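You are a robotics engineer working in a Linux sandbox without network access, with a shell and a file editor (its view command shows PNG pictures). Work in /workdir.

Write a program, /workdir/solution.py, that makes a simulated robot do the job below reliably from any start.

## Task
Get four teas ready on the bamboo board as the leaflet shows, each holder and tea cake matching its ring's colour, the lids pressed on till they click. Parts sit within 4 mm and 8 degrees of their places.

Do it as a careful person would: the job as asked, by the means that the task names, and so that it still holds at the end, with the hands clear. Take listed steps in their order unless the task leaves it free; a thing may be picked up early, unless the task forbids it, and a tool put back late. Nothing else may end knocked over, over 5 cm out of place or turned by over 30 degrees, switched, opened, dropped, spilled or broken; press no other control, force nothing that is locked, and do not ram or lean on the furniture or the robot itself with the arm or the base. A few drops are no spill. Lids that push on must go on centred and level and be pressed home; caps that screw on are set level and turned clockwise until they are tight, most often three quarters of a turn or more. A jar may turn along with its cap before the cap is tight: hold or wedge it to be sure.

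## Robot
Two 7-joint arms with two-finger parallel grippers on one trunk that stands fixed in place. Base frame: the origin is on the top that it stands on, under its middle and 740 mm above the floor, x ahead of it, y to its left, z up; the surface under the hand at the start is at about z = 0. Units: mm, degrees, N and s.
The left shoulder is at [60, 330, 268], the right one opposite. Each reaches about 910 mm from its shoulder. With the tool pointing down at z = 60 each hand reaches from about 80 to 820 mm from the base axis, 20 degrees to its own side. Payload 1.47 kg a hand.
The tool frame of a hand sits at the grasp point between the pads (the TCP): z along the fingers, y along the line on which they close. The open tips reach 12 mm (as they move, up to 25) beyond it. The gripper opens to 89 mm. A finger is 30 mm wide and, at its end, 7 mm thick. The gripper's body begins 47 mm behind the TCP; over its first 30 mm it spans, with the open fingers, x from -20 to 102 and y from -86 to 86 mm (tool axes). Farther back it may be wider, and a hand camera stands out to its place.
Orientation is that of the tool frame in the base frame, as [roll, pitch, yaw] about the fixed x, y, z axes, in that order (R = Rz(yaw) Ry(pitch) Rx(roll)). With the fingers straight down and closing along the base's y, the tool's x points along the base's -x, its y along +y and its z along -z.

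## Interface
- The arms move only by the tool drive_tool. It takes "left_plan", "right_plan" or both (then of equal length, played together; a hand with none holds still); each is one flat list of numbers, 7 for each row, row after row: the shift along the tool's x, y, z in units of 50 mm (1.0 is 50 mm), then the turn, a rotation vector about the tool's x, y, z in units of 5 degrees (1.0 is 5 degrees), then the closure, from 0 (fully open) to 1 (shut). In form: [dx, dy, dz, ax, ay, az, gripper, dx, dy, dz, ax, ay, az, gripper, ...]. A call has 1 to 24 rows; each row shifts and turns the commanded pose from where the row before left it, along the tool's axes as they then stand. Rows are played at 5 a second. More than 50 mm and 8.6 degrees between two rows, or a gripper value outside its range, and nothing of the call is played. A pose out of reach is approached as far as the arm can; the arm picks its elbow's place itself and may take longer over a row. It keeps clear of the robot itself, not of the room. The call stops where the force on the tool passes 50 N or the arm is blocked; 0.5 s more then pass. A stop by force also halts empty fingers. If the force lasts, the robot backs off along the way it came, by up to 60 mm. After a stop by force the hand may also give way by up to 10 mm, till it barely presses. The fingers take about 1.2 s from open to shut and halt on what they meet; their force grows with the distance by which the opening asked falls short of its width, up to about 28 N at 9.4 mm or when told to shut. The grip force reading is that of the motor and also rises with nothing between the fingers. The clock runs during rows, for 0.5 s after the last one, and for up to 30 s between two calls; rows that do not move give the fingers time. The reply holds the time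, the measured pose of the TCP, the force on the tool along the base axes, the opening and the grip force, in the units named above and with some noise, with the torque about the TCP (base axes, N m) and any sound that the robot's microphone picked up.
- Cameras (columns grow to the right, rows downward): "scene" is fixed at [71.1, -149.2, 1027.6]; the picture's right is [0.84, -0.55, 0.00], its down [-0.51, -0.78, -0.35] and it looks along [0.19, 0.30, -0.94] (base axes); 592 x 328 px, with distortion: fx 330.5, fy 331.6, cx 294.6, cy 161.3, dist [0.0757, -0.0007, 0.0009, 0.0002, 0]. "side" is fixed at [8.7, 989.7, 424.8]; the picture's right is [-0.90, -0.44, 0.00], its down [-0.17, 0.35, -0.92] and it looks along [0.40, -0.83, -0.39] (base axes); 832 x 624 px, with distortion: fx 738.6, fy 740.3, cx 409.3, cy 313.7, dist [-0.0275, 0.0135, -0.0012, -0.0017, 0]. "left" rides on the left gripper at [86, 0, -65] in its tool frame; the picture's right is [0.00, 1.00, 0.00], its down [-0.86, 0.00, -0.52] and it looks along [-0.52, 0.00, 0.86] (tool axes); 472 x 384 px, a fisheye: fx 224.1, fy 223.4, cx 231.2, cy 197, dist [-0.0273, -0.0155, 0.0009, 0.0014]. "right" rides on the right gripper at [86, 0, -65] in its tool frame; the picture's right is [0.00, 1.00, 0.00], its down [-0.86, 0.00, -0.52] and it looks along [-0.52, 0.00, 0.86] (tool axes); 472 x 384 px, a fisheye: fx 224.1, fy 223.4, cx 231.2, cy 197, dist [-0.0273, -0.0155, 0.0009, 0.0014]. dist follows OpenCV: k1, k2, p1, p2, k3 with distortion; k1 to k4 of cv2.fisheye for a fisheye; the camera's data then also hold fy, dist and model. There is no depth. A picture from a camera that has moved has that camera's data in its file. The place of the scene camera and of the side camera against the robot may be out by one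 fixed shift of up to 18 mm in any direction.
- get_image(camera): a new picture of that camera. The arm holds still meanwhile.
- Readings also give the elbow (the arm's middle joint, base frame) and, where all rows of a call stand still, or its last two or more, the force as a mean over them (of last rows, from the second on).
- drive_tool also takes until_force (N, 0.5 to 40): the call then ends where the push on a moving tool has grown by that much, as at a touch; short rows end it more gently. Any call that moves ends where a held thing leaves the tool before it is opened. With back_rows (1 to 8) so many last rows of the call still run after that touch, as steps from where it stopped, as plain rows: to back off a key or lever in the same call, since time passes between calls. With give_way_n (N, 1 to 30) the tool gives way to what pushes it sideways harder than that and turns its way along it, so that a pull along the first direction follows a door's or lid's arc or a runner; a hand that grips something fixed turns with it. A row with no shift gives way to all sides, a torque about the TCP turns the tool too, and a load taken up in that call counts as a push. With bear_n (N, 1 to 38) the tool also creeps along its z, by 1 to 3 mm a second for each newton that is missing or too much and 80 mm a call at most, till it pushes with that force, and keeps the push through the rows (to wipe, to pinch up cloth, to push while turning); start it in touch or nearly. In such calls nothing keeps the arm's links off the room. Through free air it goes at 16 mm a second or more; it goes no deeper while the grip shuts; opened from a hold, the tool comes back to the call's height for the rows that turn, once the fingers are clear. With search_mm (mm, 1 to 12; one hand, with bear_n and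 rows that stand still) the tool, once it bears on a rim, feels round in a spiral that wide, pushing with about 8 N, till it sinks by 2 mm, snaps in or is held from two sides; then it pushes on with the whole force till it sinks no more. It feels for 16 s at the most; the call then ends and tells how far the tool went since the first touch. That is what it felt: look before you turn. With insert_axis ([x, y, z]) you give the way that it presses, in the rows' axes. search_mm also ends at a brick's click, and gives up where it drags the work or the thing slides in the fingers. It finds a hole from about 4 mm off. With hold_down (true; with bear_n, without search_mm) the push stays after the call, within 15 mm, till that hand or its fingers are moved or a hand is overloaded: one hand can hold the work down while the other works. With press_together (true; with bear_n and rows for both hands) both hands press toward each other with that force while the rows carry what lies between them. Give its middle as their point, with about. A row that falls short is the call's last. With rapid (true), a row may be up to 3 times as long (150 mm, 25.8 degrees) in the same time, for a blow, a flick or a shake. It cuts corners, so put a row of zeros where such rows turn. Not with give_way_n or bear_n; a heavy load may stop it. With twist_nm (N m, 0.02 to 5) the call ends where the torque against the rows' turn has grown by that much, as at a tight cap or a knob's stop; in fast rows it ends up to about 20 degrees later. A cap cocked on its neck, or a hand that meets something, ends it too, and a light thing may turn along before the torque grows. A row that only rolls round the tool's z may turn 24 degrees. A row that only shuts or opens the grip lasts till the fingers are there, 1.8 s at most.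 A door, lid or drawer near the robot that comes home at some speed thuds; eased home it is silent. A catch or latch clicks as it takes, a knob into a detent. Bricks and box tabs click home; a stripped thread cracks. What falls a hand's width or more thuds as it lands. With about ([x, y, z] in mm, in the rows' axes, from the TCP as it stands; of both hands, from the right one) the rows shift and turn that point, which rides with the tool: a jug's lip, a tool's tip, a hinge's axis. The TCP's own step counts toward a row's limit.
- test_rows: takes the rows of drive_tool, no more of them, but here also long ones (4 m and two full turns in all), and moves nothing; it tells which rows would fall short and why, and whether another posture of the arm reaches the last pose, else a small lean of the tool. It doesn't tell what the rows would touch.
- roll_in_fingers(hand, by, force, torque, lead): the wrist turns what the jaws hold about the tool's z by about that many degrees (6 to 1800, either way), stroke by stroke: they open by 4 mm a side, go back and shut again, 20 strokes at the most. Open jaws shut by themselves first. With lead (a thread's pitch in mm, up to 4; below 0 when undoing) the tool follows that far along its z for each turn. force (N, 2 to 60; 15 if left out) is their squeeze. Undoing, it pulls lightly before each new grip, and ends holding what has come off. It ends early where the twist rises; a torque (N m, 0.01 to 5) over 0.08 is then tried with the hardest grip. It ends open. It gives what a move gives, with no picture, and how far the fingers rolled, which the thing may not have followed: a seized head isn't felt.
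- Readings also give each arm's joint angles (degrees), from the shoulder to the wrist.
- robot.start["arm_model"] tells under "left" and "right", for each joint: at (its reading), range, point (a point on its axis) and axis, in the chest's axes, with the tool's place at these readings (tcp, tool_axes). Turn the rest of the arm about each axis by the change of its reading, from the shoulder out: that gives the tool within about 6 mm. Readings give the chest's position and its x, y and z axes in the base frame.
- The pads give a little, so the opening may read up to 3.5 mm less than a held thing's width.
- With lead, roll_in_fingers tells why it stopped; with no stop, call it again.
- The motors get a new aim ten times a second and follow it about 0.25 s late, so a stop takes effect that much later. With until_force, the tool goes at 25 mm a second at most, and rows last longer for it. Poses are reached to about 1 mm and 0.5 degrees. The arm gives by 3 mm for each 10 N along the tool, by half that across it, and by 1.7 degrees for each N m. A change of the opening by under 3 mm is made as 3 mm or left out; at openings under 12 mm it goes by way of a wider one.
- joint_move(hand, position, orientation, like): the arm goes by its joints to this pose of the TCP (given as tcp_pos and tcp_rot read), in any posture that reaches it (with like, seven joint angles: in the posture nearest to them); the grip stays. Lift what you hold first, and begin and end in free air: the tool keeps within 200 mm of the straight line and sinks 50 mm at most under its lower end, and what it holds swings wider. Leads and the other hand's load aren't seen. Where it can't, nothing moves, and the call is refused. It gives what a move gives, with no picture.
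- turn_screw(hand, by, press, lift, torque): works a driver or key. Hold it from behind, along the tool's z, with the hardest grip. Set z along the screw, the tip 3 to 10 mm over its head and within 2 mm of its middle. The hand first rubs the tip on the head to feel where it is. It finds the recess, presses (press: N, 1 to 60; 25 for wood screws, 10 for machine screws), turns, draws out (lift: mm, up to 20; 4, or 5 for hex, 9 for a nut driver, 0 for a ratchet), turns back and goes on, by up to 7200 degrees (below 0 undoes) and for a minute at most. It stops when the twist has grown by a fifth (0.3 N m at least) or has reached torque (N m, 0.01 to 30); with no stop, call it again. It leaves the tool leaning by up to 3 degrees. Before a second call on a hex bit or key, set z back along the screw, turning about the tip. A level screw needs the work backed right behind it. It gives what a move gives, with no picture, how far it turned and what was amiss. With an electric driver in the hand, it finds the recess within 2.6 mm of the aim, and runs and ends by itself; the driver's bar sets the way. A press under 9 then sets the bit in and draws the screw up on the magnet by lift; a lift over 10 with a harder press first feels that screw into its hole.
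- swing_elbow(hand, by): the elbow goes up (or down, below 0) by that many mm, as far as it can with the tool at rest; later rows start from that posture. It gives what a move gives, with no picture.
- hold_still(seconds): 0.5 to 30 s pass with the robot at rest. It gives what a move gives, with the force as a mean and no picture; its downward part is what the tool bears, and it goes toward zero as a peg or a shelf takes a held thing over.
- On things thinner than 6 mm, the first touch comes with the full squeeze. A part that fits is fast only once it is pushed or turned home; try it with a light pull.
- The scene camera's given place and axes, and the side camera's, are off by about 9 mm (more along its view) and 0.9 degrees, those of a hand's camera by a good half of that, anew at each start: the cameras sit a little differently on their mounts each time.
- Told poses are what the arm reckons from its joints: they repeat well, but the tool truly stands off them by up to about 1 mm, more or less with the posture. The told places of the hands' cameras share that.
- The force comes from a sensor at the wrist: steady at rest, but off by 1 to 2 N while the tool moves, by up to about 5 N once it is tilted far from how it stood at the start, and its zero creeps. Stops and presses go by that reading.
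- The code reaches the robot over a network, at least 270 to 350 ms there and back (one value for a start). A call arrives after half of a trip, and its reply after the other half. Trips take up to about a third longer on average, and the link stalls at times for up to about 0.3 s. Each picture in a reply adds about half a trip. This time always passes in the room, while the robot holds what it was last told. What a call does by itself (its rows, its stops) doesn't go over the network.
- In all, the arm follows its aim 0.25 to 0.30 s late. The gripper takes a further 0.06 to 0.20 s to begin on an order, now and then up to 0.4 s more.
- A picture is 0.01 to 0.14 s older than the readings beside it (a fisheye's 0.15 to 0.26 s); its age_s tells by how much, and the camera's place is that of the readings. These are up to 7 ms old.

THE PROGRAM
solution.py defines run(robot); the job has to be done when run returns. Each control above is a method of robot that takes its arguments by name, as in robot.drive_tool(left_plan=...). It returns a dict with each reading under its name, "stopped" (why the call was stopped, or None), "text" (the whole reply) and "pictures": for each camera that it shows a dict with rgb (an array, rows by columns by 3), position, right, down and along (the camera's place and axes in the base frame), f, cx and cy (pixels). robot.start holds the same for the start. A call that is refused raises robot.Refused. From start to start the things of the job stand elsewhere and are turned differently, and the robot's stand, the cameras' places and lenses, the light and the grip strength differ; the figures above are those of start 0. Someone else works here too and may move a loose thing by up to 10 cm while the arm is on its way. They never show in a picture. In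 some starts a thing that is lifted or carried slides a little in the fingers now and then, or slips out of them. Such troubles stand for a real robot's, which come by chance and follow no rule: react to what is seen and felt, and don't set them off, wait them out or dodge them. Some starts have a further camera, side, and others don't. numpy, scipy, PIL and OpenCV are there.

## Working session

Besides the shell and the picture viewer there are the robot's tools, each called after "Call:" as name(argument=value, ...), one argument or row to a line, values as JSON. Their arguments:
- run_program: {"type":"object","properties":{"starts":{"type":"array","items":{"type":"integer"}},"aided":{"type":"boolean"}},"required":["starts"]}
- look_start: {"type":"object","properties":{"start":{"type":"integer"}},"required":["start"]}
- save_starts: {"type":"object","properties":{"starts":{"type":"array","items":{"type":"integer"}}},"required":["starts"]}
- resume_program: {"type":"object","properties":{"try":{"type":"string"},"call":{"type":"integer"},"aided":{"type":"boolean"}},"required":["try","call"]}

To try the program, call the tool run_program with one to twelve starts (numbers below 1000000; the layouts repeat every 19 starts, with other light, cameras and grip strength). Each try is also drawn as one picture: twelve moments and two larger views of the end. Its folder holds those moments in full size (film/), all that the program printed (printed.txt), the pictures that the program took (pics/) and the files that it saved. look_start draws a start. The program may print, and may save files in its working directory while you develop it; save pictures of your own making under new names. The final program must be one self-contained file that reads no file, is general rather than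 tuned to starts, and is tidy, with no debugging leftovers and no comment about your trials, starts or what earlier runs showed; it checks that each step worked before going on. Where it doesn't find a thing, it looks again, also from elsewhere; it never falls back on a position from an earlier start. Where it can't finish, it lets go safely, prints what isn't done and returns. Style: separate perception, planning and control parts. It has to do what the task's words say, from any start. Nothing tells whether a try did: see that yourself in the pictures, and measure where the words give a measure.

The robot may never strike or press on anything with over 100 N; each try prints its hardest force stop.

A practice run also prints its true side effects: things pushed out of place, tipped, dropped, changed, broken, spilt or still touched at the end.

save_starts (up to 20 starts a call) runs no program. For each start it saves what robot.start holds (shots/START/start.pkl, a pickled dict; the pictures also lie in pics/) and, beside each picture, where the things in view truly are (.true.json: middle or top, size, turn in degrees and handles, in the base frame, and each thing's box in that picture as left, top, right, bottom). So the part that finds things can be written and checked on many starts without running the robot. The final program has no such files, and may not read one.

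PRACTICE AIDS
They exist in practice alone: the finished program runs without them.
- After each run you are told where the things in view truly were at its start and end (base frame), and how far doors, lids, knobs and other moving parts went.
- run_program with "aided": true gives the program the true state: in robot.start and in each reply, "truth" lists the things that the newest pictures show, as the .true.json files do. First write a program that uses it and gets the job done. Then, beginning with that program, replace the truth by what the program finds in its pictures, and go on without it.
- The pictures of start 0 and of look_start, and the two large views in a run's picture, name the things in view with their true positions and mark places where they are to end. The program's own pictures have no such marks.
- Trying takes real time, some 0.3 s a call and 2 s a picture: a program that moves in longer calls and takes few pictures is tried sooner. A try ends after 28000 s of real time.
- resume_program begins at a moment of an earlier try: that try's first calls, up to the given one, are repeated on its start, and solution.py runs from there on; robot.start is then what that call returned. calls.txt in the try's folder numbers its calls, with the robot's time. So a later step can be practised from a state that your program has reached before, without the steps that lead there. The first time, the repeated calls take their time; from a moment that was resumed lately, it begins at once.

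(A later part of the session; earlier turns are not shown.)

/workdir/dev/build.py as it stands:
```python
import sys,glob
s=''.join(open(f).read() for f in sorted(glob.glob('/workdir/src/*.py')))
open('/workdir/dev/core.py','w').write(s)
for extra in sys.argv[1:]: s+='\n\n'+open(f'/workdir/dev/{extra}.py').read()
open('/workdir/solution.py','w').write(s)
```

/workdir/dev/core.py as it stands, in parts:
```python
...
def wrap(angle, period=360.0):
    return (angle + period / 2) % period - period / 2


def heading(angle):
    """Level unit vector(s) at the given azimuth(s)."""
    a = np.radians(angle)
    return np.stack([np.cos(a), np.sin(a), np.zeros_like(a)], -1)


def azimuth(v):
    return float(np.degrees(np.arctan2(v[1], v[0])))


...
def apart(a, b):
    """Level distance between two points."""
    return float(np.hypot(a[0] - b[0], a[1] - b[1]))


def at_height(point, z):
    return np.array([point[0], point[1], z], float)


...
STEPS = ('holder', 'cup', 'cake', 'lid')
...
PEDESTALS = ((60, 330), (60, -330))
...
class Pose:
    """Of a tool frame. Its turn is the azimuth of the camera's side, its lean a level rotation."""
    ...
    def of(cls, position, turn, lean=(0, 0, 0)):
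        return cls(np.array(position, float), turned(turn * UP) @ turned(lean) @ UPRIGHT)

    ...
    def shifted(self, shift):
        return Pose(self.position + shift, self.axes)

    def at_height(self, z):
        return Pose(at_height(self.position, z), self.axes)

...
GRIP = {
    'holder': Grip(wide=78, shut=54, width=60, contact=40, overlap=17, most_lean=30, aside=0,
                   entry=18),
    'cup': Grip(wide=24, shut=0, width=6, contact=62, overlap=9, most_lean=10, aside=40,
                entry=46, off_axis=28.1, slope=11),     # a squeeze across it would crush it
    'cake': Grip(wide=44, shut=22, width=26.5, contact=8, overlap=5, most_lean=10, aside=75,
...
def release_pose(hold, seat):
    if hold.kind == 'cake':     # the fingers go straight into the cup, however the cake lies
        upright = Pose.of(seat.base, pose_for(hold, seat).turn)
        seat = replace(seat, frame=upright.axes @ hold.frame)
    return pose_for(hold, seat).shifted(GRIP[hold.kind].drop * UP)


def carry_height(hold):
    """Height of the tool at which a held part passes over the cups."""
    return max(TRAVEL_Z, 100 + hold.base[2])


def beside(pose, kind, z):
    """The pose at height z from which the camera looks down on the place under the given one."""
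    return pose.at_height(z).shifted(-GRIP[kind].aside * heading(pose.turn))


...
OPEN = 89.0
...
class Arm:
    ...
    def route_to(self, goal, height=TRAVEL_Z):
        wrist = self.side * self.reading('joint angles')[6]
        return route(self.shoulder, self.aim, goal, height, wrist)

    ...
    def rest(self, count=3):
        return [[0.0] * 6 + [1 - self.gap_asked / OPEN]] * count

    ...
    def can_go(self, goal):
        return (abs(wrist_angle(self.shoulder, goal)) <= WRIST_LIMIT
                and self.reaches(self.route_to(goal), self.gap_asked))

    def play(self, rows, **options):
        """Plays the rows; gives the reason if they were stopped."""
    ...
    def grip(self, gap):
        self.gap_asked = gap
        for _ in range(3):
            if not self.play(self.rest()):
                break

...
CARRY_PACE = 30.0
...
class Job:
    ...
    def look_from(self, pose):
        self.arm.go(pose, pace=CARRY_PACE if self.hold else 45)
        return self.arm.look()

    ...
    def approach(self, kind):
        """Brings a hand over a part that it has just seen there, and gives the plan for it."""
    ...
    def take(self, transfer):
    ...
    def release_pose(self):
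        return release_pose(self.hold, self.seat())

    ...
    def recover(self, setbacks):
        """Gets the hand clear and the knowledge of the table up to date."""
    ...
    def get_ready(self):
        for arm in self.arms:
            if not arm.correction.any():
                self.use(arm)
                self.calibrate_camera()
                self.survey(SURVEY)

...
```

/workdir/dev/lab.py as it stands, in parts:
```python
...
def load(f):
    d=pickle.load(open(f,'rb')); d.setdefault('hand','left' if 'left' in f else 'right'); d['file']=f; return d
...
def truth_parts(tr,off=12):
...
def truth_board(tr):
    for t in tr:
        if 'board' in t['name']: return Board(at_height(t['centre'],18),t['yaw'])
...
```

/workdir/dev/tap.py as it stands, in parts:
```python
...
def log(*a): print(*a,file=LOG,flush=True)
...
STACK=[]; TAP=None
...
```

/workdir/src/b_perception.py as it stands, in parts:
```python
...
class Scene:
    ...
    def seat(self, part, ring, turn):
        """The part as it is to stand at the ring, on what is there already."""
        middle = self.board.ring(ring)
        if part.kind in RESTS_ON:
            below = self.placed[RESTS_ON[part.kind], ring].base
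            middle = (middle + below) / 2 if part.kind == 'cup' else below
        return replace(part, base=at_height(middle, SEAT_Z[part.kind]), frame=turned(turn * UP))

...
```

```bash
cd /workdir && grep -n "no hand" runs/025_start28/log.txt | head -2; sed -n '/no hand/,+60p' runs/025_start28/log.txt | head -5; n=$(grep -n "no hand" runs/025_start28/log.txt | head -1 | cut -d: -f1); sed -n "$((n-40)),$((n+50))p" runs/025_start28/log.txt | cut -c1-260
```

```text
103:   SETBACK in plan no hand can take the blue holder
104:   SETBACK in approach no hand can take the blue holder
   SETBACK in plan no hand can take the blue holder
   SETBACK in approach no hand can take the blue holder
recover t=165.6
      drive right 3  [380.4, -650.5, 260.9] F [-0.2, 0.3, 0.3] gap 88.8 0.1 t 172.2  
      pic 20 [380.4, -650.5, 260.9] [-0.2  0.5  0. ]
    board True [282.   36.9  18. ] -90.5
      drive left 4  [337.4, 90.0, 151.5] F [-0.6, 0.2, -0.1] gap 59.2 12.6 t 135.4  
      drive left 15 {'until_force': 4} [336.7, 89.6, 77.7] F [-0.7, 0.1, -0.2] gap 59.2 12.4 t 139.3  
      drive left 3  [336.8, 89.7, 77.9] F [-0.6, 0.0, -0.1] gap 59.2 12.3 t 140.8  
      drive left 4  [336.7, 89.5, 76.6] F [-0.6, 0.1, -0.1] gap 59.2 12.5 t 142.5  
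      pic 18 [336.7, 89.5, 76.6] [ 0.6  1.1 -0.4]
    hold [13.8 -0.  48.6] green holder [334.7  92.5  26.2] turn -91 tilt 0.2 match 0.77 err [-1.5  1.5  0.2] tilt 0 dturn 0.4
set_down t=142.5
      drive left 5 {'until_force': 4} [337.1, 89.2, 62.9] F [-0.3, 0.1, -0.2] gap 59.2 12.4 t 145.0  
      drive left 7 {'until_force': 3} [337.2, 89.2, 58.7] F [-0.4, 0.3, 0.5] gap 59.2 12.6 t 147.0 stopped in row 6 (left hand): the force on the tool changed by as much as was asked; the commanded pose now li 
      drive left 3  [337.2, 89.2, 58.7] F [-0.5, 0.1, 0.1] gap 78.5 0.0 t 148.9  
  seen_in_place holder green t=151.3
      pic 19 [334.3, 91.7, 150.2] [ 0.3  1.1 -0.7]
    board True [282.4  36.7  18. ] -90.4
    refit True green holder [335.2  91.    8. ] turn -91 tilt 0.0 match 0.79 err [-1.  0. -0.] tilt 0 dturn 0.4
    placed green holder [335.2  91.    8. ] turn -91 tilt 0.0 match 0.79 err [-1.  0. -0.] tilt 0 dturn 0.4 off ring [ 0.5 -1.4]
correct holder green t=154.2
approach holder t=154.2
      test left hand would fall short: row 5, 6 (row 5: the arm would meet the robot's body; short by 52.0 mm and 0.0 degrees; another posture of the arm reaches the last pose)
      test left hand would fall short: row 5, 6 (row 5: the arm would meet the robot's body; short by 73.0 mm and 0.0 degrees; another posture of the arm reaches the last pose)
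      test left hand would fall short: row 4, 5, 6 (row 4: the arm would meet the robot's body; short by 3.0 mm and 0.0 degrees; another posture of the arm reaches the last pose)
      test left hand would fall short: row 4, 5, 6 (row 4: the arm would meet the robot's body; short by 11.0 mm and 0.0 degrees; another posture of the arm reaches the last pose)
      test left hand would fall short: row 4, 5, 6, 9, 10, 11, 12 (row 4: the arm would meet the robot's body; short by 3.0 mm and 0.0 degrees; another posture of the arm reaches the last pose)
      test left hand would fall short: row 4, 5, 6 (row 4: the arm would meet the robot's body; short by 5.0 mm and 0.0 degrees; another posture of the arm reaches the last pose)
      test left hand would fall short: row 4, 5, 6 (row 4: the arm would meet the robot's body; short by 5.0 mm and 0.0 degrees; another posture of the arm reaches the last pose)
      test left hand would fall short: row 5, 6 (row 5: the arm would meet the robot's body; short by 97.0 mm and 0.0 degrees; another posture of the arm reaches the last pose)
      test left hand would fall short: row 5, 6 (row 5: the arm would meet the robot's body; short by 73.0 mm and 0.0 degrees; another posture of the arm reaches the last pose)
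      test left hand would fall short: row 4, 5, 6 (row 4: the arm would meet the robot's body; short by 5.0 mm and 0.0 degrees; another posture of the arm reaches the last pose)
      test left hand would fall short: row 5, 6 (row 5: the arm would meet the robot's body; short by 81.0 mm and 0.0 degrees; another posture of the arm reaches the last pose)
      test right hand would fall short: row 7, 8, 9, 10, 11, 12 (row 7: the arm would meet the other arm; short by 15.0 mm and 0.0 degrees; another posture of the arm reaches the last pose)
      test right hand would fall short: row 7, 8, 9, 10, 11, 12, 13 (row 7: the arm would meet the other arm; short by 77.0 mm and 13.0 degrees; another posture of the arm reaches the last pose)
      test right hand would fall short: row 8, 9, 10, 11 (row 8: the arm would meet the other arm; short by 110.0 mm and 4.0 degrees; another posture of the arm reaches the last pose)
      test right hand would fall short: row 7, 8, 9, 10, 11, 12 (row 7: the arm would meet the other arm; short by 62.0 mm and 10.0 degrees; another posture of the arm reaches the last pose)
      test right hand would fall short: row 9 (row 9: the arm would meet the robot's body; short by 47.0 mm and 0.0 degrees; another posture of the arm reaches the last pose)
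      test right hand would fall short: row 7, 8, 9, 10, 11, 12 (row 7: the arm would meet the other arm; short by 36.0 mm and 6.0 degrees; another posture of the arm reaches the last pose)
      test right hand would fall short: row 9 (row 9: the arm would meet the robot's body; short by 40.0 mm and 0.0 degrees; another posture of the arm reaches the last pose)
      test right hand would fall short: row 7, 8, 9, 10, 11 (row 7: the arm would meet the other arm; short by 9.0 mm and 2.0 degrees; another posture of the arm reaches the last pose)
      test right hand would fall short: row 7, 8, 9, 10, 11, 12, 13, 14 (row 7: the arm would meet the other arm; short by 54.0 mm and 5.0 degrees; another posture of the arm reaches the last pose)
      test right hand would fall short: row 8, 9, 10 (row 8: the arm would meet the robot's body; short by 32.0 mm and 2.0 degrees; another posture of the arm reaches the last pose)
      test right hand would fall short: row 8, 9, 10, 11, 12, 13, 14, 15 (row 8: the arm would meet the robot's body; short by 14.0 mm and 2.0 degrees; another posture of the arm reaches the last pose)
   SETBACK in plan no hand can take the blue holder
   SETBACK in approach no hand can take the blue holder
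recover t=165.6
      drive right 3  [380.4, -650.5, 260.9] F [-0.2, 0.3, 0.3] gap 88.8 0.1 t 172.2  
      pic 20 [380.4, -650.5, 260.9] [-0.2  0.5  0. ]
approach holder t=172.2
    plan right yellow holder [ 219.  -193.6    4. ] turn 77 tilt 0.0 match 0.95 err [-0.1  0.1 -0. ] tilt 0 dturn 1.3 yellow turn -70 lean 0 -> 122
      pic 21 [218.7, -193.5, 149.9] [-0.4  0.5 -0. ]
take t=180.8
  descend t=180.8
      drive right 15 {'until_force': 4} [219.0, -193.7, 79.2] F [0.1, 0.2, 0.4] gap 78.0 0.1 t 187.6  
      MOVED yellow cup holder [ 230. -235.   25.] tilt 0 by 54
      drive right 3  [219.2, -193.6, 79.4] F [0.2, 0.4, 0.3] gap 78.0 0.1 t 189.0  
      pic 22 [219.2, -193.6, 79.4] [-0.3  0.6  0.2]
    close None
   SETBACK in descend the yellow holder is not where it was
   SETBACK in take the yellow holder is not where it was
recover t=189.0
      drive right 3  [219.2, -193.6, 79.4] F [0.2, 0.2, 0.3] gap 78.0 0.1 t 191.2  
      pic 23 [218.9, -194.2, 149.6] [-0.4  0.5 -0.1]
  locate_board t=195.5
      pic 24 [300.5, 19.3, 260.3] [-0.3  0.2  0. ]
approach holder t=203.4
    plan right yellow holder [ 227.1 -247.2    4. ] turn 80 tilt 0.0 match 0.86 err [-0.4 -0.5 -0. ] tilt 0 dturn 2.1 yellow turn -70 lean 0 -> 120
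      pic 25 [227.0, -247.6, 149.8] [-0.4  0.6  0. ]
take t=208.9
  descend t=208.9
      drive right 15 {'until_force': 4} [226.7, -247.2, 79.6] F [-0.1, 0.0, 0.5] gap 78.0 0.2 t 216.8  
      drive right 3  [226.7, -247.2, 79.7] F [-0.1, -0.2, 0.7] gap 78.0 0.1 t 218.3  
      pic 26 [226.7, -247.2, 79.7] [-0.5  0.3  0.1]
    close yellow holder [ 227.1 -247.1    4. ] turn 79 tilt 0.0 match 0.87 err [-0.4 -0.3 -0. ] tilt 0 dturn 1.1
      drive right 7 {'until_force': 4} [226.1, -246.8, 48.4] F [-0.2, 0.1, 0.3] gap 78.0 0.0 t 221.2  
      drive right 3  [226.3, -246.8, 48.6] F [-0.1, 0.1, 0.3] gap 78.0 0.1 t 222.7  
      pic 27 [226.3, -246.8, 48.6] [-0.3  0.3  0.2]
    close yellow holder [ 226.7 -246.8    4. ] turn 79 tilt 0.0 match 0.74 err [-0.8 -0.1 -0. ] tilt 0 dturn 1.1
      drive right 3  [226.7, -246.9, 49.3] F [-0.2, 0.2, 2.4] gap 59.2 12.3 t 225.3  
      drive right 5  [226.0, -246.6, 64.2] F [0.0, -0.2, 0.1] gap 59.2 11.8 t 227.2  
      drive right 7  [226.4, -246.5, 151.6] F [0.0, 0.0, 0.0] gap 59.2 11.9 t 229.5  
      pic 28 [226.4, -246.5, 151.6] [-0.3  0.6 -0. ]
    hold [ 0.2  0.  44.6] yellow holder [ 226.4 -246.7  107. ] turn 79 tilt 0.0 match 0.77 err [-0.1  0.1  1. ] tilt 0 dturn 1.1
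carry t=229.5
      drive right 24  [326.7, -39.5, 150.8] F [0.1, 0.0, 0.1] gap 59.2 11.9 t 237.7  
      drive right 5  [334.6, -20.9, 150.8] F [-0.2, -0.1, 0.1] gap 59.2 12.5 t 239.5  
      pic 29 [334.6, -20.9, 150.8] [-0.3 -0.2  0. ]
    hold [ 0.2 -0.  44.6] yellow holder [334.4 -20.5 106.2] turn -92 tilt 0.4 match 0.60 err [ 0.1 -0.6  0.2] tilt 0 dturn 0.5
    board True [283.1  36.   18. ] -90.2
      drive right 4  [334.3, -20.4, 150.6] F [0.0, 0.2, 0.0] gap 59.2 12.0 t 242.4  
      drive right 16 {'until_force': 4} [334.8, -20.3, 70.5] F [0.0, 0.0, -0.1] gap 59.2 12.8 t 246.5  
      drive right 3  [335.0, -20.1, 71.3] F [0.2, 0.3, 0.1] gap 59.2 12.1 t 248.0  
      pic 30 [335.0, -20.1, 71.3] [-0.3 -0.1 -0.1]
    hold [ 0.2 -0.  44.6] yellow holder [334.8 -19.8  26.7] turn -91 tilt 0.2 match 0.72 err [0.7 0.1 0.7] tilt 0 dturn 0.5
```

```bash
cd /workdir && n=$(grep -n "fell short" runs/025_start38/log.txt | head -1 | cut -d: -f1); sed -n "$((n-22)),$((n+30))p" runs/025_start38/log.txt | cut -c1-260; cat dev/t23.py
```

```text
set_down t=253.7
      drive right 5 {'until_force': 4} [310.9, 85.8, 57.7] F [-0.3, 0.0, 0.0] gap 58.8 15.5 t 256.2  
      drive right 7 {'until_force': 3} [311.1, 86.2, 53.8] F [-0.4, 0.1, 0.6] gap 58.8 16.1 t 258.3 stopped in row 6 (right hand): the force on the tool changed by as much as was asked; the commanded pose now l 
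      drive right 3  [311.1, 85.4, 54.0] F [-0.3, 0.2, 0.2] gap 77.7 0.0 t 260.2  
  seen_in_place holder yellow t=262.4
      pic 33 [311.0, 84.3, 149.8] [ 0.1 -0.6 -1.2]
    board True [258.6 140.5  18. ] -89.2
    refit True yellow holder [310.9  85.3   8. ] turn -91 tilt 0.0 match 0.97 err [-0.3  0.3 -0. ] tilt 0 dturn 0.2
    placed yellow holder [310.9  85.3   8. ] turn -91 tilt 0.0 match 0.97 err [-0.3  0.3 -0. ] tilt 0 dturn 0.2 off ring [-0.5  0. ]
correct holder yellow t=264.8
approach holder t=264.8
    plan right red holder [ 227.6 -228.     4. ] turn -75 tilt 0.0 match 0.97 err [-0.3  0.4 -0. ] tilt 0 dturn 0.1 red turn 80 lean 0 -> 66
      pic 34 [225.3, -228.4, 148.7] [-0.3 -0.7 -0.8]
take t=270.0
  descend t=270.0
      drive right 15 {'until_force': 4} [225.3, -227.8, 78.2] F [-0.2, 0.2, 0.2] gap 77.7 0.1 t 276.6  
      drive right 3  [225.2, -227.7, 78.3] F [-0.2, 0.2, 0.1] gap 77.7 0.0 t 278.0  
      drive right 4  [227.7, -228.5, 79.0] F [-0.3, 0.3, 0.0] gap 77.7 0.0 t 279.7  
      pic 35 [227.7, -228.5, 79.0] [-0.5 -0.8 -1.1]
    close red holder [ 227.9 -228.2    4. ] turn -75 tilt 0.0 match 0.90 err [-0.   0.2 -0. ] tilt 0 dturn 0.4
      drive right 7 {'until_force': 4} [227.4, -229.0, 73.1] F [-0.2, 0.2, 0.2] gap 77.7 0.1 t 281.7  
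      drive right 3  [227.6, -228.8, 73.3] F [-0.2, 0.1, 0.2] gap 77.7 0.1 t 283.1  
   SETBACK in descend the right arm fell short
   SETBACK in take the right arm fell short
recover t=283.1
      drive right 3  [227.6, -228.8, 73.3] F [-0.3, 0.2, 0.2] gap 77.7 0.1 t 284.6  
      pic 36 [226.9, -229.0, 149.6] [-0.3 -0.7 -0.9]
approach holder t=288.9
    plan right red holder [ 227.7 -228.1    4. ] turn -76 tilt 0.0 match 0.98 err [-0.2  0.3 -0. ] tilt 0 dturn -1.1 red turn 80 lean 0 -> 67
      drive right 4  [227.7, -227.6, 149.5] F [-0.2, 0.2, -0.1] gap 77.7 0.0 t 295.0  
      pic 37 [227.7, -227.6, 149.5] [-0.4 -1.  -0.8]
take t=295.0
  descend t=295.0
      drive right 15 {'until_force': 4} [227.2, -227.3, 78.9] F [0.1, 0.3, 0.7] gap 77.7 0.1 t 302.1  
      drive right 3  [226.9, -227.8, 78.8] F [-0.1, 0.3, 0.1] gap 77.7 0.1 t 303.6  
      pic 38 [226.9, -227.8, 78.8] [-0.2 -0.5 -1. ]
    close red holder [ 227.8 -228.3    4. ] turn -75 tilt 0.0 match 0.94 err [-0.1  0.1 -0. ] tilt 0 dturn -0.1
      drive right 7 {'until_force': 4} [226.9, -227.6, 47.8] F [-0.1, 0.2, 0.1] gap 77.7 0.1 t 307.3  
      drive right 3  [226.9, -227.6, 48.0] F [-0.1, 0.1, 0.3] gap 77.7 0.0 t 308.7  
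      pic 39 [226.9, -227.6, 48.0] [-0.3 -0.7 -0.9]
    close red holder [ 227.8 -228.3    4. ] turn -75 tilt 0.0 match 0.92 err [-0.1  0.1 -0. ] tilt 0 dturn 0.2
      drive right 3  [227.2, -228.1, 48.6] F [-0.3, 0.3, 0.2] gap 59.7 17.5 t 312.1  
      drive right 5  [227.0, -228.2, 63.4] F [-0.3, 0.2, -0.1] gap 59.7 17.2 t 314.0  
      drive right 7  [227.0, -228.7, 150.1] F [-0.3, 0.1, -0.1] gap 59.7 17.1 t 316.3  
      pic 40 [227.0, -228.7, 150.1] [-0.5 -0.3 -0.9]
    hold [-0.8 -0.  44. ] red holder [ 226.8 -229.2  106.1] turn -76 tilt 0.0 match 0.66 err [-0.1 -0.8  0.1] tilt 0 dturn -1.1
carry t=316.3
      drive right 19  [206.2, 195.6, 152.2] F [-0.2, 0.3, 0.0] gap 59.7 17.3 t 323.1  
      pic 41 [206.2, 195.6, 152.2] [-0.4 -0.7 -0.9]
    hold [-0.8  0.  44. ] red holder [206.1 195.3 108.2] turn -89 tilt 0.3 match 0.68 err [-0.6 -0.8  0.2] tilt 0 dturn -0.6
    board True [258.8 140.9  18. ] -89.1
      drive right 4  [206.7, 196.4, 152.2] F [-0.3, 0.2, -0.2] gap 59.7 16.8 t 325.7  
      drive right 17 {'until_force': 4} [206.7, 197.0, 72.5] F [-0.2, 0.1, 0.0] gap 59.7 17.7 t 329.9  
from lab import *
np.set_printoptions(precision=0)
for run in sorted(glob.glob(f'runs/{sys.argv[1]}')):
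    J={'left':[],'right':[]}
    for f in sorted(glob.glob(f'{run}/v*.pkl')):
        d=load(f); h=d['hand']; j=d['last'][h+'_joint angles']; J[h].append(j)
        if len(sys.argv)>2 and int(sys.argv[2])<=int(os.path.basename(f)[1:4])<=int(sys.argv[3]): T=tool(d); print(os.path.basename(f)[:22].ljust(22),T.position,round(T.turn),T.lean[:2],np.array(j),np.array(d['last'][h+'_elbow']))
    for h in J: a=np.array(J[h]); print(run[5:],h[0],a.min(0),a.max(0))
```

```bash
cd /workdir && python3 dev/t23.py 025_start38 30 41; python3 dev/t23.py 025_start28 12 45; grep -n "plan .*holder" runs/025_start28/log.txt | cut -c1-200; n=$(grep -n "plan left blue holder" runs/025_start28/log.txt | head -1 | cut -d: -f1); sed -n "$((n-10)),$((n))p" runs/025_start28/log.txt | cut -c1-200
```

```text
v030_right_take.pkl    [228. -92. 151.] -70 [-0.  0.] [ -1. -49.  53. 155.  41.  66.  91.] [-139. -286.  485.]
v031_right_carry.pkl   [312.  85. 151.] 124 [ 0. -0.] [ 40.   9.  19. 120.  -3.  52. -63.] [ 120. -256.  550.]
v032_right_carry.pkl   [311.  85.  72.] 124 [ 0. -0.] [ 44.  17.  15. 124.  -6.  40. -61.] [ 146. -227.  534.]
v033_right_seen_in_pla [311.  84. 150.] 124 [-0. -0.] [ 43.   8.  16. 121.  -3.  51. -63.] [ 117. -257.  551.]
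v034_right_approach.pk [ 225. -228.  149.] 80 [-0.  0.] [ 28. -60.   4. 173.   4.  67. -51.] [-144. -432.  459.]
v035_right_descend.pkl [ 228. -228.   79.] 80 [-0.  0.] [ 17. -50.  22. 181.  23.  50. -63.] [-132. -368.  493.]
v036_right_recover.pkl [ 227. -229.  150.] 80 [-0.  0.] [ 14. -62.  18. 173.  17.  69. -64.] [-172. -370.  450.]
v037_right_approach.pk [ 228. -228.  150.] 80 [-0.  0.] [ 14. -62.  19. 172.  17.  69. -64.] [-171. -370.  451.]
v038_right_descend.pkl [ 227. -228.   79.] 80 [ 0. -0.] [ 16. -50.  23. 181.  24.  50. -64.] [-133. -365.  491.]
v039_right_descend.pkl [ 227. -228.   48.] 80 [ 0. -0.] [ 56. -44. -42. 181. -42.  43. -23.] [  -9. -494.  507.]
v040_right_take.pkl    [ 227. -229.  150.] 80 [ 0. -0.] [ 60. -66. -29. 172. -27.  73. -25.] [ -44. -557.  429.]
v041_right_carry.pkl   [206. 196. 152.] 67 [-0. -1.] [ 67.  18.   8. 107.  -3.  55.  10.] [ 108. -197.  530.]
025_start38 l [ -52.  -74.  -29.  129.  -30.   22. -109.] [ 52.   7.  50. 181.  37.  85.  83.]
025_start38 r [-122.  -66.  -42.   96.  -42.   22.  -90.] [ 70.  40. 157. 181.  52.  75. 140.]
v012_left_survey.pkl   [230. 206. 222.] 0 [0. 0.] [ 13. -60.  18. 160.  16.  80.  19.] [-165.  366.  460.]
v013_left_approach.pkl [176. 246. 152.] -80 [ 0. 20.] [ 37. -55.  14. 169.   0.  81. -36.] [-114.  446.  479.]
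v014_left_descend.pkl  [175. 248.  86.] -80 [ 0. 20.] [ 38. -46.  17. 177.   2.  65. -33.] [-88. 425. 508.]
v015_left_descend.pkl  [176. 249.  54.] -80 [ 0. 20.] [ 36. -38.  18. 179.   1.  55. -31.] [-63. 400. 530.]
v016_left_take.pkl     [176. 249. 152.] -80 [ 0. 20.] [ 36. -56.  15. 169.   0.  82. -37.] [-119.  445.  476.]
v017_left_carry.pkl    [337.  90. 152.] -57 [-0. 20.] [ 24.   1.  20. 127.  -5.  71. -11.] [105. 291. 560.]
v018_left_carry.pkl    [337.  90.  77.] -57 [-0. 20.] [ 24.  10.  19. 131.  -9.  59.  -7.] [142. 274. 548.]
v019_left_seen_in_plac [334.  92. 150.] -56 [ 0. -0.] [ 24. -15.  17. 146.   6.  49. -20.] [ 29. 327. 564.]
v020_right_recover.pkl [ 380. -650.  261.] -90 [ 0. -0.] [-44.  -4.  -1. 116.  -0.  68.  45.] [  81. -352.  564.]
v021_right_approach.pk [ 219. -194.  150.] -70 [-0. -0.] [  4. -65.  37. 169.  34.  74.  81.] [-189. -315.  431.]
v022_right_descend.pkl [ 219. -194.   79.] -70 [ 0. -0.] [ 18. -47.  33. 177.  31.  49.  90.] [-124. -359.  501.]
v023_right_recover.pkl [ 219. -194.  150.] -70 [ 0. -0.] [ 15. -59.  26. 170.  24.  68.  90.] [-165. -368.  459.]
v024_right_locate_boar [300.  19. 260.] -90 [-0.  0.] [ 14. -13.  38. 122.   9.  68. 138.] [  28. -304.  563.]
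v025_right_approach.pk [ 227. -248.  150.] -70 [0. 0.] [ 19. -64.   8. 174.   8.  69.  90.] [-169. -400.  445.]
v026_right_descend.pkl [ 227. -247.   80.] -70 [-0.  0.] [ 67. -74. -58. 178. -58.  75. 136.] [  -6. -601.  373.]
v027_right_descend.pkl [ 226. -247.   49.] -70 [-0.  0.] [ 68. -68. -68. 180. -68.  68. 137.] [   4. -592.  398.]
v028_right_take.pkl    [ 226. -246.  152.] -70 [-0.  0.] [ 73. -81. -42. 170. -42.  88. 136.] [  10. -610.  354.]
v029_right_carry.pkl   [335. -21. 151.] 120 [-0. -0.] [ 74.  -5. -25. 136.  -3.  49. -70.] [  87. -317.  564.]
v030_right_carry.pkl   [335. -20.  71.] 121 [ 0. -0.] [ 72.   6. -24. 140.   4.  35. -76.] [ 103. -263.  555.]
v031_right_seen_in_pla [335. -20. 150.] 122 [-0. -0.] [ 71.  -5. -22. 136.  -2.  49. -72.] [  87. -314.  564.]
v032_right_approach.pk [ 224. -330.  150.] 130 [ -0. -10.] [  29.  -72.  -38.  171.  -26.   82. -109.] [-157. -487.  399.]
v033_right_descend.pkl [ 224. -331.   82.] 130 [ -0. -10.] [  25.  -63.  -48.  178.  -37.   67. -111.] [-147. -468.  432.]
v034_right_descend.pkl [ 223. -330.   50.] 130 [  0. -10.] [  25.  -55.  -55.  181.  -44.   58. -110.] [-123. -463.  461.]
v035_right_take.pkl    [ 223. -331.  150.] 130 [  0. -10.] [  28.  -72.  -37.  171.  -26.   83. -109.] [-159. -484.  397.]
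v036_right_carry.pkl   [232.  91. 150.] 113 [  0. -10.] [ 75.  -1. -10. 134.  11.  41. -56.] [  81. -287.  562.]
v037_right_carry.pkl   [232.  92.  72.] 113 [  0. -10.] [ 74.   9.  -7. 137.  18.  28. -62.] [  94. -239.  549.]
v038_right_seen_in_pla [232.  93. 151.] 113 [-0. -0.] [ 78.   3. -10. 127.   1.  50. -45.] [  83. -267.  558.]
v039_right_approach.pk [182. 355. 150.] -20 [-0. 30.] [50. 57. 40. 59. -3. 69. 95.] [ 206. -102.  393.]
v040_right_descend.pkl [183. 354.  86.] -20 [-0. 30.] [49. 62. 41. 62. -6. 62. 94.] [216. -98. 371.]
v041_right_descend.pkl [183. 354.  55.] -20 [-0. 30.] [50. 64. 40. 63. -6. 60. 92.] [217. -94. 358.]
v042_right_take.pkl    [183. 355. 151.] -20 [-0. 30.] [50. 58. 41. 59. -4. 69. 95.] [ 207. -103.  392.]
v043_right_carry.pkl   [227. -14. 150.] 130 [ 0. 30.] [ 43.  -2.  34. 133. -24.  69. -41.] [  65. -286.  562.]
v044_right_carry.pkl   [226. -14.  78.] 130 [ 0. 30.] [ 43.   9.  33. 136. -33.  61. -31.] [ 104. -250.  551.]
v045_right_seen_in_pla [230. -21. 150.] 130 [ 0. -0.] [ 43. -17.  18. 147.   7.  49. -75.] [  20. -345.  563.]
025_start28 l [ -36.  -60.   -7.  127.  -18.   22. -109.] [ 41.  10.  61. 180.  34.  82. 125.]
025_start28 r [ -44.  -81.  -68.   59.  -68.   23. -114.] [ 78.  64.  82. 181.  35.  88. 155.]
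42:    plan left green holder [175.2 249.9   4. ] turn -115 tilt 0.0 match 0.92 err [-1.6 -1.1 -0. ] tilt 0 dturn -1.4 green turn -80 lean 20 -> -55
103:   SETBACK in plan no hand can take the blue holder
109:    plan right yellow holder [ 219.  -193.6    4. ] turn 77 tilt 0.0 match 0.95 err [-0.1  0.1 -0. ] tilt 0 dturn 1.3 yellow turn -70 lean 0 -> 122
126:    plan right yellow holder [ 227.1 -247.2    4. ] turn 80 tilt 0.0 match 0.86 err [-0.4 -0.5 -0. ] tilt 0 dturn 2.1 yellow turn -70 lean 0 -> 120
165:    plan right red holder [ 222.6 -329.6    4. ] turn -73 tilt 0.0 match 0.85 err [-0.1 -0.2 -0. ] tilt 0 dturn 0.6 red turn 130 lean -10 -> 113
221:    plan right blue holder [177.  357.1   4. ] turn 123 tilt 0.0 match 0.91 err [-2.   0.5 -0. ] tilt 0 dturn 2.9 blue turn -20 lean 30 -> 127sed: invalid option -- '1'
Usage: sed [OPTION]... {script-only-if-no-other-script} [input-file]...

  -n, --quiet, --silent
                 suppress automatic printing of pattern space
      --debug
                 annotate program execution
  -e script, --expression=script
                 add the script to the commands to be executed
  -f script-file, --file=script-file
                 add the contents of script-file to the commands to be executed
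  --follow-symlinks
                 follow symlinks when processing in place
  -i[SUFFIX], --in-place[=SUFFIX]
                 edit files in place (makes backup if SUFFIX supplied)
  -l N, --line-length=N
                 specify the desired line-wrap length for the 'l' command
  --posix
                 disable all GNU extensions.
  -E, -r, --regexp-extended
                 use extended regular expressions in the script
                 (for portability use POSIX -E).
  -s, --separate
                 consider files as separate rather than as a single,
                 continuous long stream.
      --sandbox
                 operate in sandbox mode (disable e/r/w commands).
  -u, --unbuffered
                 load minimal amounts of data from the input files and flush
                 the output buffers more often
  -z, --null-data
                 separate lines by NUL characters
      --help     display this help and exit
      --version  output version information and exit

If no -e, --expression, -f, or --file option is given, then the first
non-option argument is taken as the sed script to interpret.  All
remaining arguments are names of input files; if no input files are
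specified, then the standard input is read.

GNU sed home page: <https://www.gnu.org/software/sed/>.
General help using GNU software: <https://www.gnu.org/gethelp/>.
```

```bash
cd /workdir && ls shots | tr '\n' ' '; cat > dev/t28.py <<'E'
from lab import *
import json
for s in sorted(os.listdir('shots'),key=int):
    T={}
    for f in glob.glob(f'shots/{s}/**/*.true.json',recursive=True):
        j=json.load(open(f)); j=j if isinstance(j,list) else j.get('things',j)
        for t in j: T[(t['name'],round(t['centre'][0]/20),round(t['centre'][1]/20))]=t
    P=truth_parts(T.values()); B=truth_board(T.values())
    out=[]
    for k in STEPS:
        d=[(min(apart(p.base,q) for q in PEDESTALS),p) for p in P if p.kind==k]
        if d:
            m,p=min(d,key=lambda e:e[0]); q=min(PEDESTALS,key=lambda q:apart(p.base,q))
            out.append(f'{k} {m:.0f}'+(f' {p.colour} {p.base[:2].round()} handle {wrap(p.turn-azimuth(p.base[:2]-q)):.0f}' if k=='holder' else ''))
    print(s,int(s)%19,B.centre[:2],len(P),*out,sep=' | ')
E
python3 dev/t28.py
```

```text
0 1 10 11 12 13 14 15 16 17 18 2 3 4 5 6 7 8 9 0 | 0 | [259. 141.] | 15 | holder 139 green [197. 354.] handle -159 | cup 394 | cake 264 | lid 281
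1 | 1 | [272.  39.] | 15 | holder 153 blue [202. 387.] handle 99 | cup 392 | cake 240 | lid 291
2 | 2 | [295.  40.] | 15 | holder 167 green [225. 353.] handle 89 | cup 392 | cake 240 | lid 291
3 | 3 | [295. -10.] | 15 | holder 159 blue [218. 353.] handle 111 | cup 394 | cake 241 | lid 284
4 | 4 | [295.  90.] | 15 | holder 168 green [228. 322.] handle -72 | cup 392 | cake 247 | lid 281
5 | 5 | [292.  39.] | 15 | holder 144 green [ 42. 188.] handle -21 | cup 392 | cake 240 | lid 291
6 | 6 | [278.  49.] | 15 | holder 168 red [ 228. -328.] handle -76 | cup 392 | cake 240 | lid 291
7 | 7 | [289.  46.] | 15 | holder 125 green [ 90. 208.] handle 69 | cup 392 | cake 240 | lid 291
8 | 8 | [295.  90.] | 15 | holder 161 green [221. 323.] handle -72 | cup 384 | cake 242 | lid 274
9 | 9 | [284.  36.] | 15 | holder 122 blue [179. 357.] handle 107 | cup 377 | cake 218 | lid 271
10 | 10 | [282.  48.] | 15 | holder 153 green [205. 282.] handle 46 | cup 384 | cake 237 | lid 285
11 | 11 | [295.  90.] | 15 | holder 144 green [201. 301.] handle -125 | cup 379 | cake 236 | lid 268
12 | 12 | [295.  40.] | 15 | holder 141 blue [196. 368.] handle 62 | cup 389 | cake 233 | lid 282
13 | 13 | [280.  37.] | 15 | holder 147 blue [179. 415.] handle -28 | cup 381 | cake 222 | lid 275
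14 | 14 | [295.  40.] | 15 | holder 166 red [ 226. -335.] handle -73 | cup 390 | cake 239 | lid 292
15 | 15 | [295.  40.] | 15 | holder 162 blue [217. 290.] handle 13 | cup 392 | cake 240 | lid 291
16 | 16 | [265.  35.] | 15 | holder 135 blue [191. 362.] handle -4 | cup 384 | cake 225 | lid 278
17 | 17 | [270. -18.] | 15 | holder 136 blue [196. 327.] handle 94 | cup 394 | cake 241 | lid 284
18 | 18 | [291. 140.] | 15 | holder 149 green [200. 382.] handle -158 | cup 394 | cake 264 | lid 281
```

```bash
cd /workdir && cat dev/e8.py | head -60; sed -n 95,125p runs/025_start30/log.txt | cut -c1-200
```

```text
np.set_printoptions(precision=1,suppress=True,linewidth=200)
LOG=open('log.txt','w')
def log(*a): print(*a,file=LOG,flush=True)
def run(robot):
    robot.start.setdefault('arm_model',{'left':{'point':[[60,330,268]]},'right':{'point':[[60,-330,268]]}})
    arm=Arm(robot,'right'); T=robot.get_image(camera='right')['truth']
    b=next(t for t in T if 'board' in t['name']); B=Board(at_height(b['centre'],18),b['yaw']); ring=B.ring('blue')
    def pos(word,tr=None):
        t=min((t for t in tr or arm.reply['truth'] if word in t['name']),key=lambda t:apart(t['centre'],ring))
        return at_height(np.array(t['centre'],float)-12*heading(t['yaw'])*('holder' in word)-ring,0),t['tilt']
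    def st(tag): log(tag.ljust(8),'tool',(arm.pose.position-at_height(ring,0)),'F',arm.force,*[f'{w} {pos(w)[0][:2]} {pos(w)[1]}' for w in('cake','guest','blue cup holder')])
    arm.grip(0); turn=arm.aim.turn
    for deeper,size in((0,9),(1.2,9),(2.2,9),(1.2,9),(0.6,9)):
        c=pos('cake')[0]; u=pos('guest')[0]; d=unit(u-c) if apart(u,c)>1.5 else heading(30)
        touch=Pose.of(at_height(ring+c,18+19.6+tip_reach(0)),turn)
        arm.follow([touch.at_height(max(arm.aim.position[2],75)),touch.shifted(5*UP)],within=1.2); st('above')
        arm.feel_to(touch.shifted(-4*UP),force=3,pace=1.2); st('touch')
        if deeper: arm.nudge(-deeper*UP); st('press')
        for i in range(size//3*2): arm.nudge(1.5*d); st('out')
        for i in range(3): arm.nudge(-1.5*d); st('back')
        arm.nudge(8*UP); st('free'); log('')
      pic 23 [199.3, 481.1, 149.2] [ 1.  -0.4 -0.6]
    hold [ 0.1  0.  43.7] blue holder [199.5 481.1 105.5] turn 1 tilt 0.1 match 0.82 err [-0.5 -0.7  0.5] tilt 0 dturn -0.0
carry t=179.0
      drive left 20  [242.0, 33.2, 151.9] F [0.0, -0.1, 0.7] gap 53.6 0.1 t 183.8 stopped in row 18 (left hand): the held thing left the tool; the commanded pose is now the measured one 
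      SLID blue cup holder [-64.4 -30.1  89.9] tilt 0 at [250.0, 91.0, 39.0] t 183.8
   SETBACK in carry the left arm stopped: stopped in row 18 (left hand): the held thing left the tool; the commanded pose is now the measured one
recover t=183.8
      drive left 3  [242.0, 33.4, 151.8] F [0.0, -0.1, 0.4] gap 53.6 0.0 t 185.2  
      pic 24 [242.0, 33.4, 151.8] [ 1.2 -0.5 -0.6]
  look_in_seats blue holder t=185.2
    seen_in_place holder blue t=185.2
      drive left 4  [242.1, 33.4, 149.6] F [0.0, -0.1, 0.3] gap 53.6 0.0 t 189.6  
      pic 25 [242.1, 33.4, 149.6] [ 0.7 -0.5 -0.6]
    board True [294.9  90.1  18. ] -90.0
    refit False blue holder [242.9  34.1   8. ] turn -90 tilt 0.0 match 0.82
      pic 26 [242.0, 33.2, 150.0] [ 0.7 -0.4 -0.5]
    board True [294.7  90.   18. ] -90.0
    refit False blue holder [242.6  34.    8. ] turn -90 tilt 0.0 match 0.82
approach holder t=194.0
      pic 27 [320.7, 419.8, 260.3] [ 0.6 -0.8 -0.3]
      pic 28 [230.3, 260.3, 219.7] [ 0.9 -0.9 -0.4]
    loose white cup [ 445.1 -278.8    4. ] turn 0 tilt 0.0 match 0.80 err [ 1.1  0.2 -0.1] tilt 0
    loose white cup [ 443.9 -128.     4. ] turn 0 tilt 0.0 match 0.65 err [ 0.9  1.  -0.1] tilt 0
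    loose yellow holder [ 219.3 -138.1    4. ] turn 76 tilt 0.0 match 0.96 err [ 0.4  0.5 -0. ] tilt 0 dturn 1.3
    loose red holder [ 220.5 -274.8    4. ] turn -75 tilt 0.0 match 0.73 err [-0.4 -0.4 -0. ] tilt 0 dturn -0.1
    loose white lid [ 330.7 -117.2    4. ] turn 0 tilt 0.0 match 1.00 err [-0.3 -0.2  0.2] tilt 0
    loose white lid [ 332.3 -292.9    4. ] turn 0 tilt 0.0 match 1.00
    loose green cake [ 291.4 -205.4    4. ] turn 0 tilt 0.0 match 1.00 err [-0.6  0.6 -0.2] tilt 0
    loose blue cake [ 371.4 -204.7    4. ] turn 0 tilt 0.0 match 1.00 err [-0.6  0.3 -0.2] tilt 0
    loose white cup [437.7 469.6   4. ] turn 0 tilt 0.0 match 0.83 err [-0.3 -1.4 -0.1] tilt 0
    loose white cup [439.1 319.    4. ] turn 0 tilt 0.0 match 0.86 err [ 0.1 -2.  -0.1] tilt 0
```

```bash
cd /workdir && cat > dev/e9.py <<'E'
def run(robot):
    rng=np.random.default_rng(int(abs(robot.start['left_tcp_pos'][0])*10))
    job=Job(robot); job.get_ready(); scene=job.scene
    for kind in STEPS:
        for _ in range(4):
            try:
                transfer=job.approach(kind); job.take(transfer); arm=job.arm
                h=carry_height(job.hold); goal=beside(job.release_pose(),kind,h)
                rows=arm.rows(arm.route_to(goal,h),arm.gap_asked,CARRY_PACE)
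                cut=int(rng.integers(1,max(len(rows),2))); 
                for r in rows[cut:]: r[6]=1-GRIP[kind].wide/OPEN
                arm.gap_asked=GRIP[kind].wide
                arm.play(rows[:cut+3]+arm.rest()); arm.aim=arm.pose; arm.grip(arm.gap_asked)
                at=arm.pose.position; part=job.hold
                scene.placed[kind,transfer.ring]=job.seat(); job.hold=None
                STACK.append('drop')
                for sw in (50,-50):
                    pose=Pose.of(at_height(at,240),azimuth(at-arm.shoulder)+sw); pose=pose.shifted(-20*heading(pose.turn))
                    if arm.can_go(pose): job.look_from(pose)
                STACK.pop()
                c=[t for t in TAP.truth if kind in t['name'] and t['name'].startswith(part.colour) and ('guest' in t['name'])==(kind=='cup')]
                c.sort(key=lambda t:apart(t['centre'],at))
                log('DROPPED',part,at,[(t['centre'],t['tilt'],t['yaw'],t['foot_top_z']) for t in c[:2]])
                for t in TAP.truth:
                    if t['tilt']>10: log('   TIPPED',t)
            except Setback as e:
                log('SETBACK',e)
                try: job.recover(0)
                except Setback: pass
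E
python3 dev/build.py e9 tap
```

```text
(no output)
```

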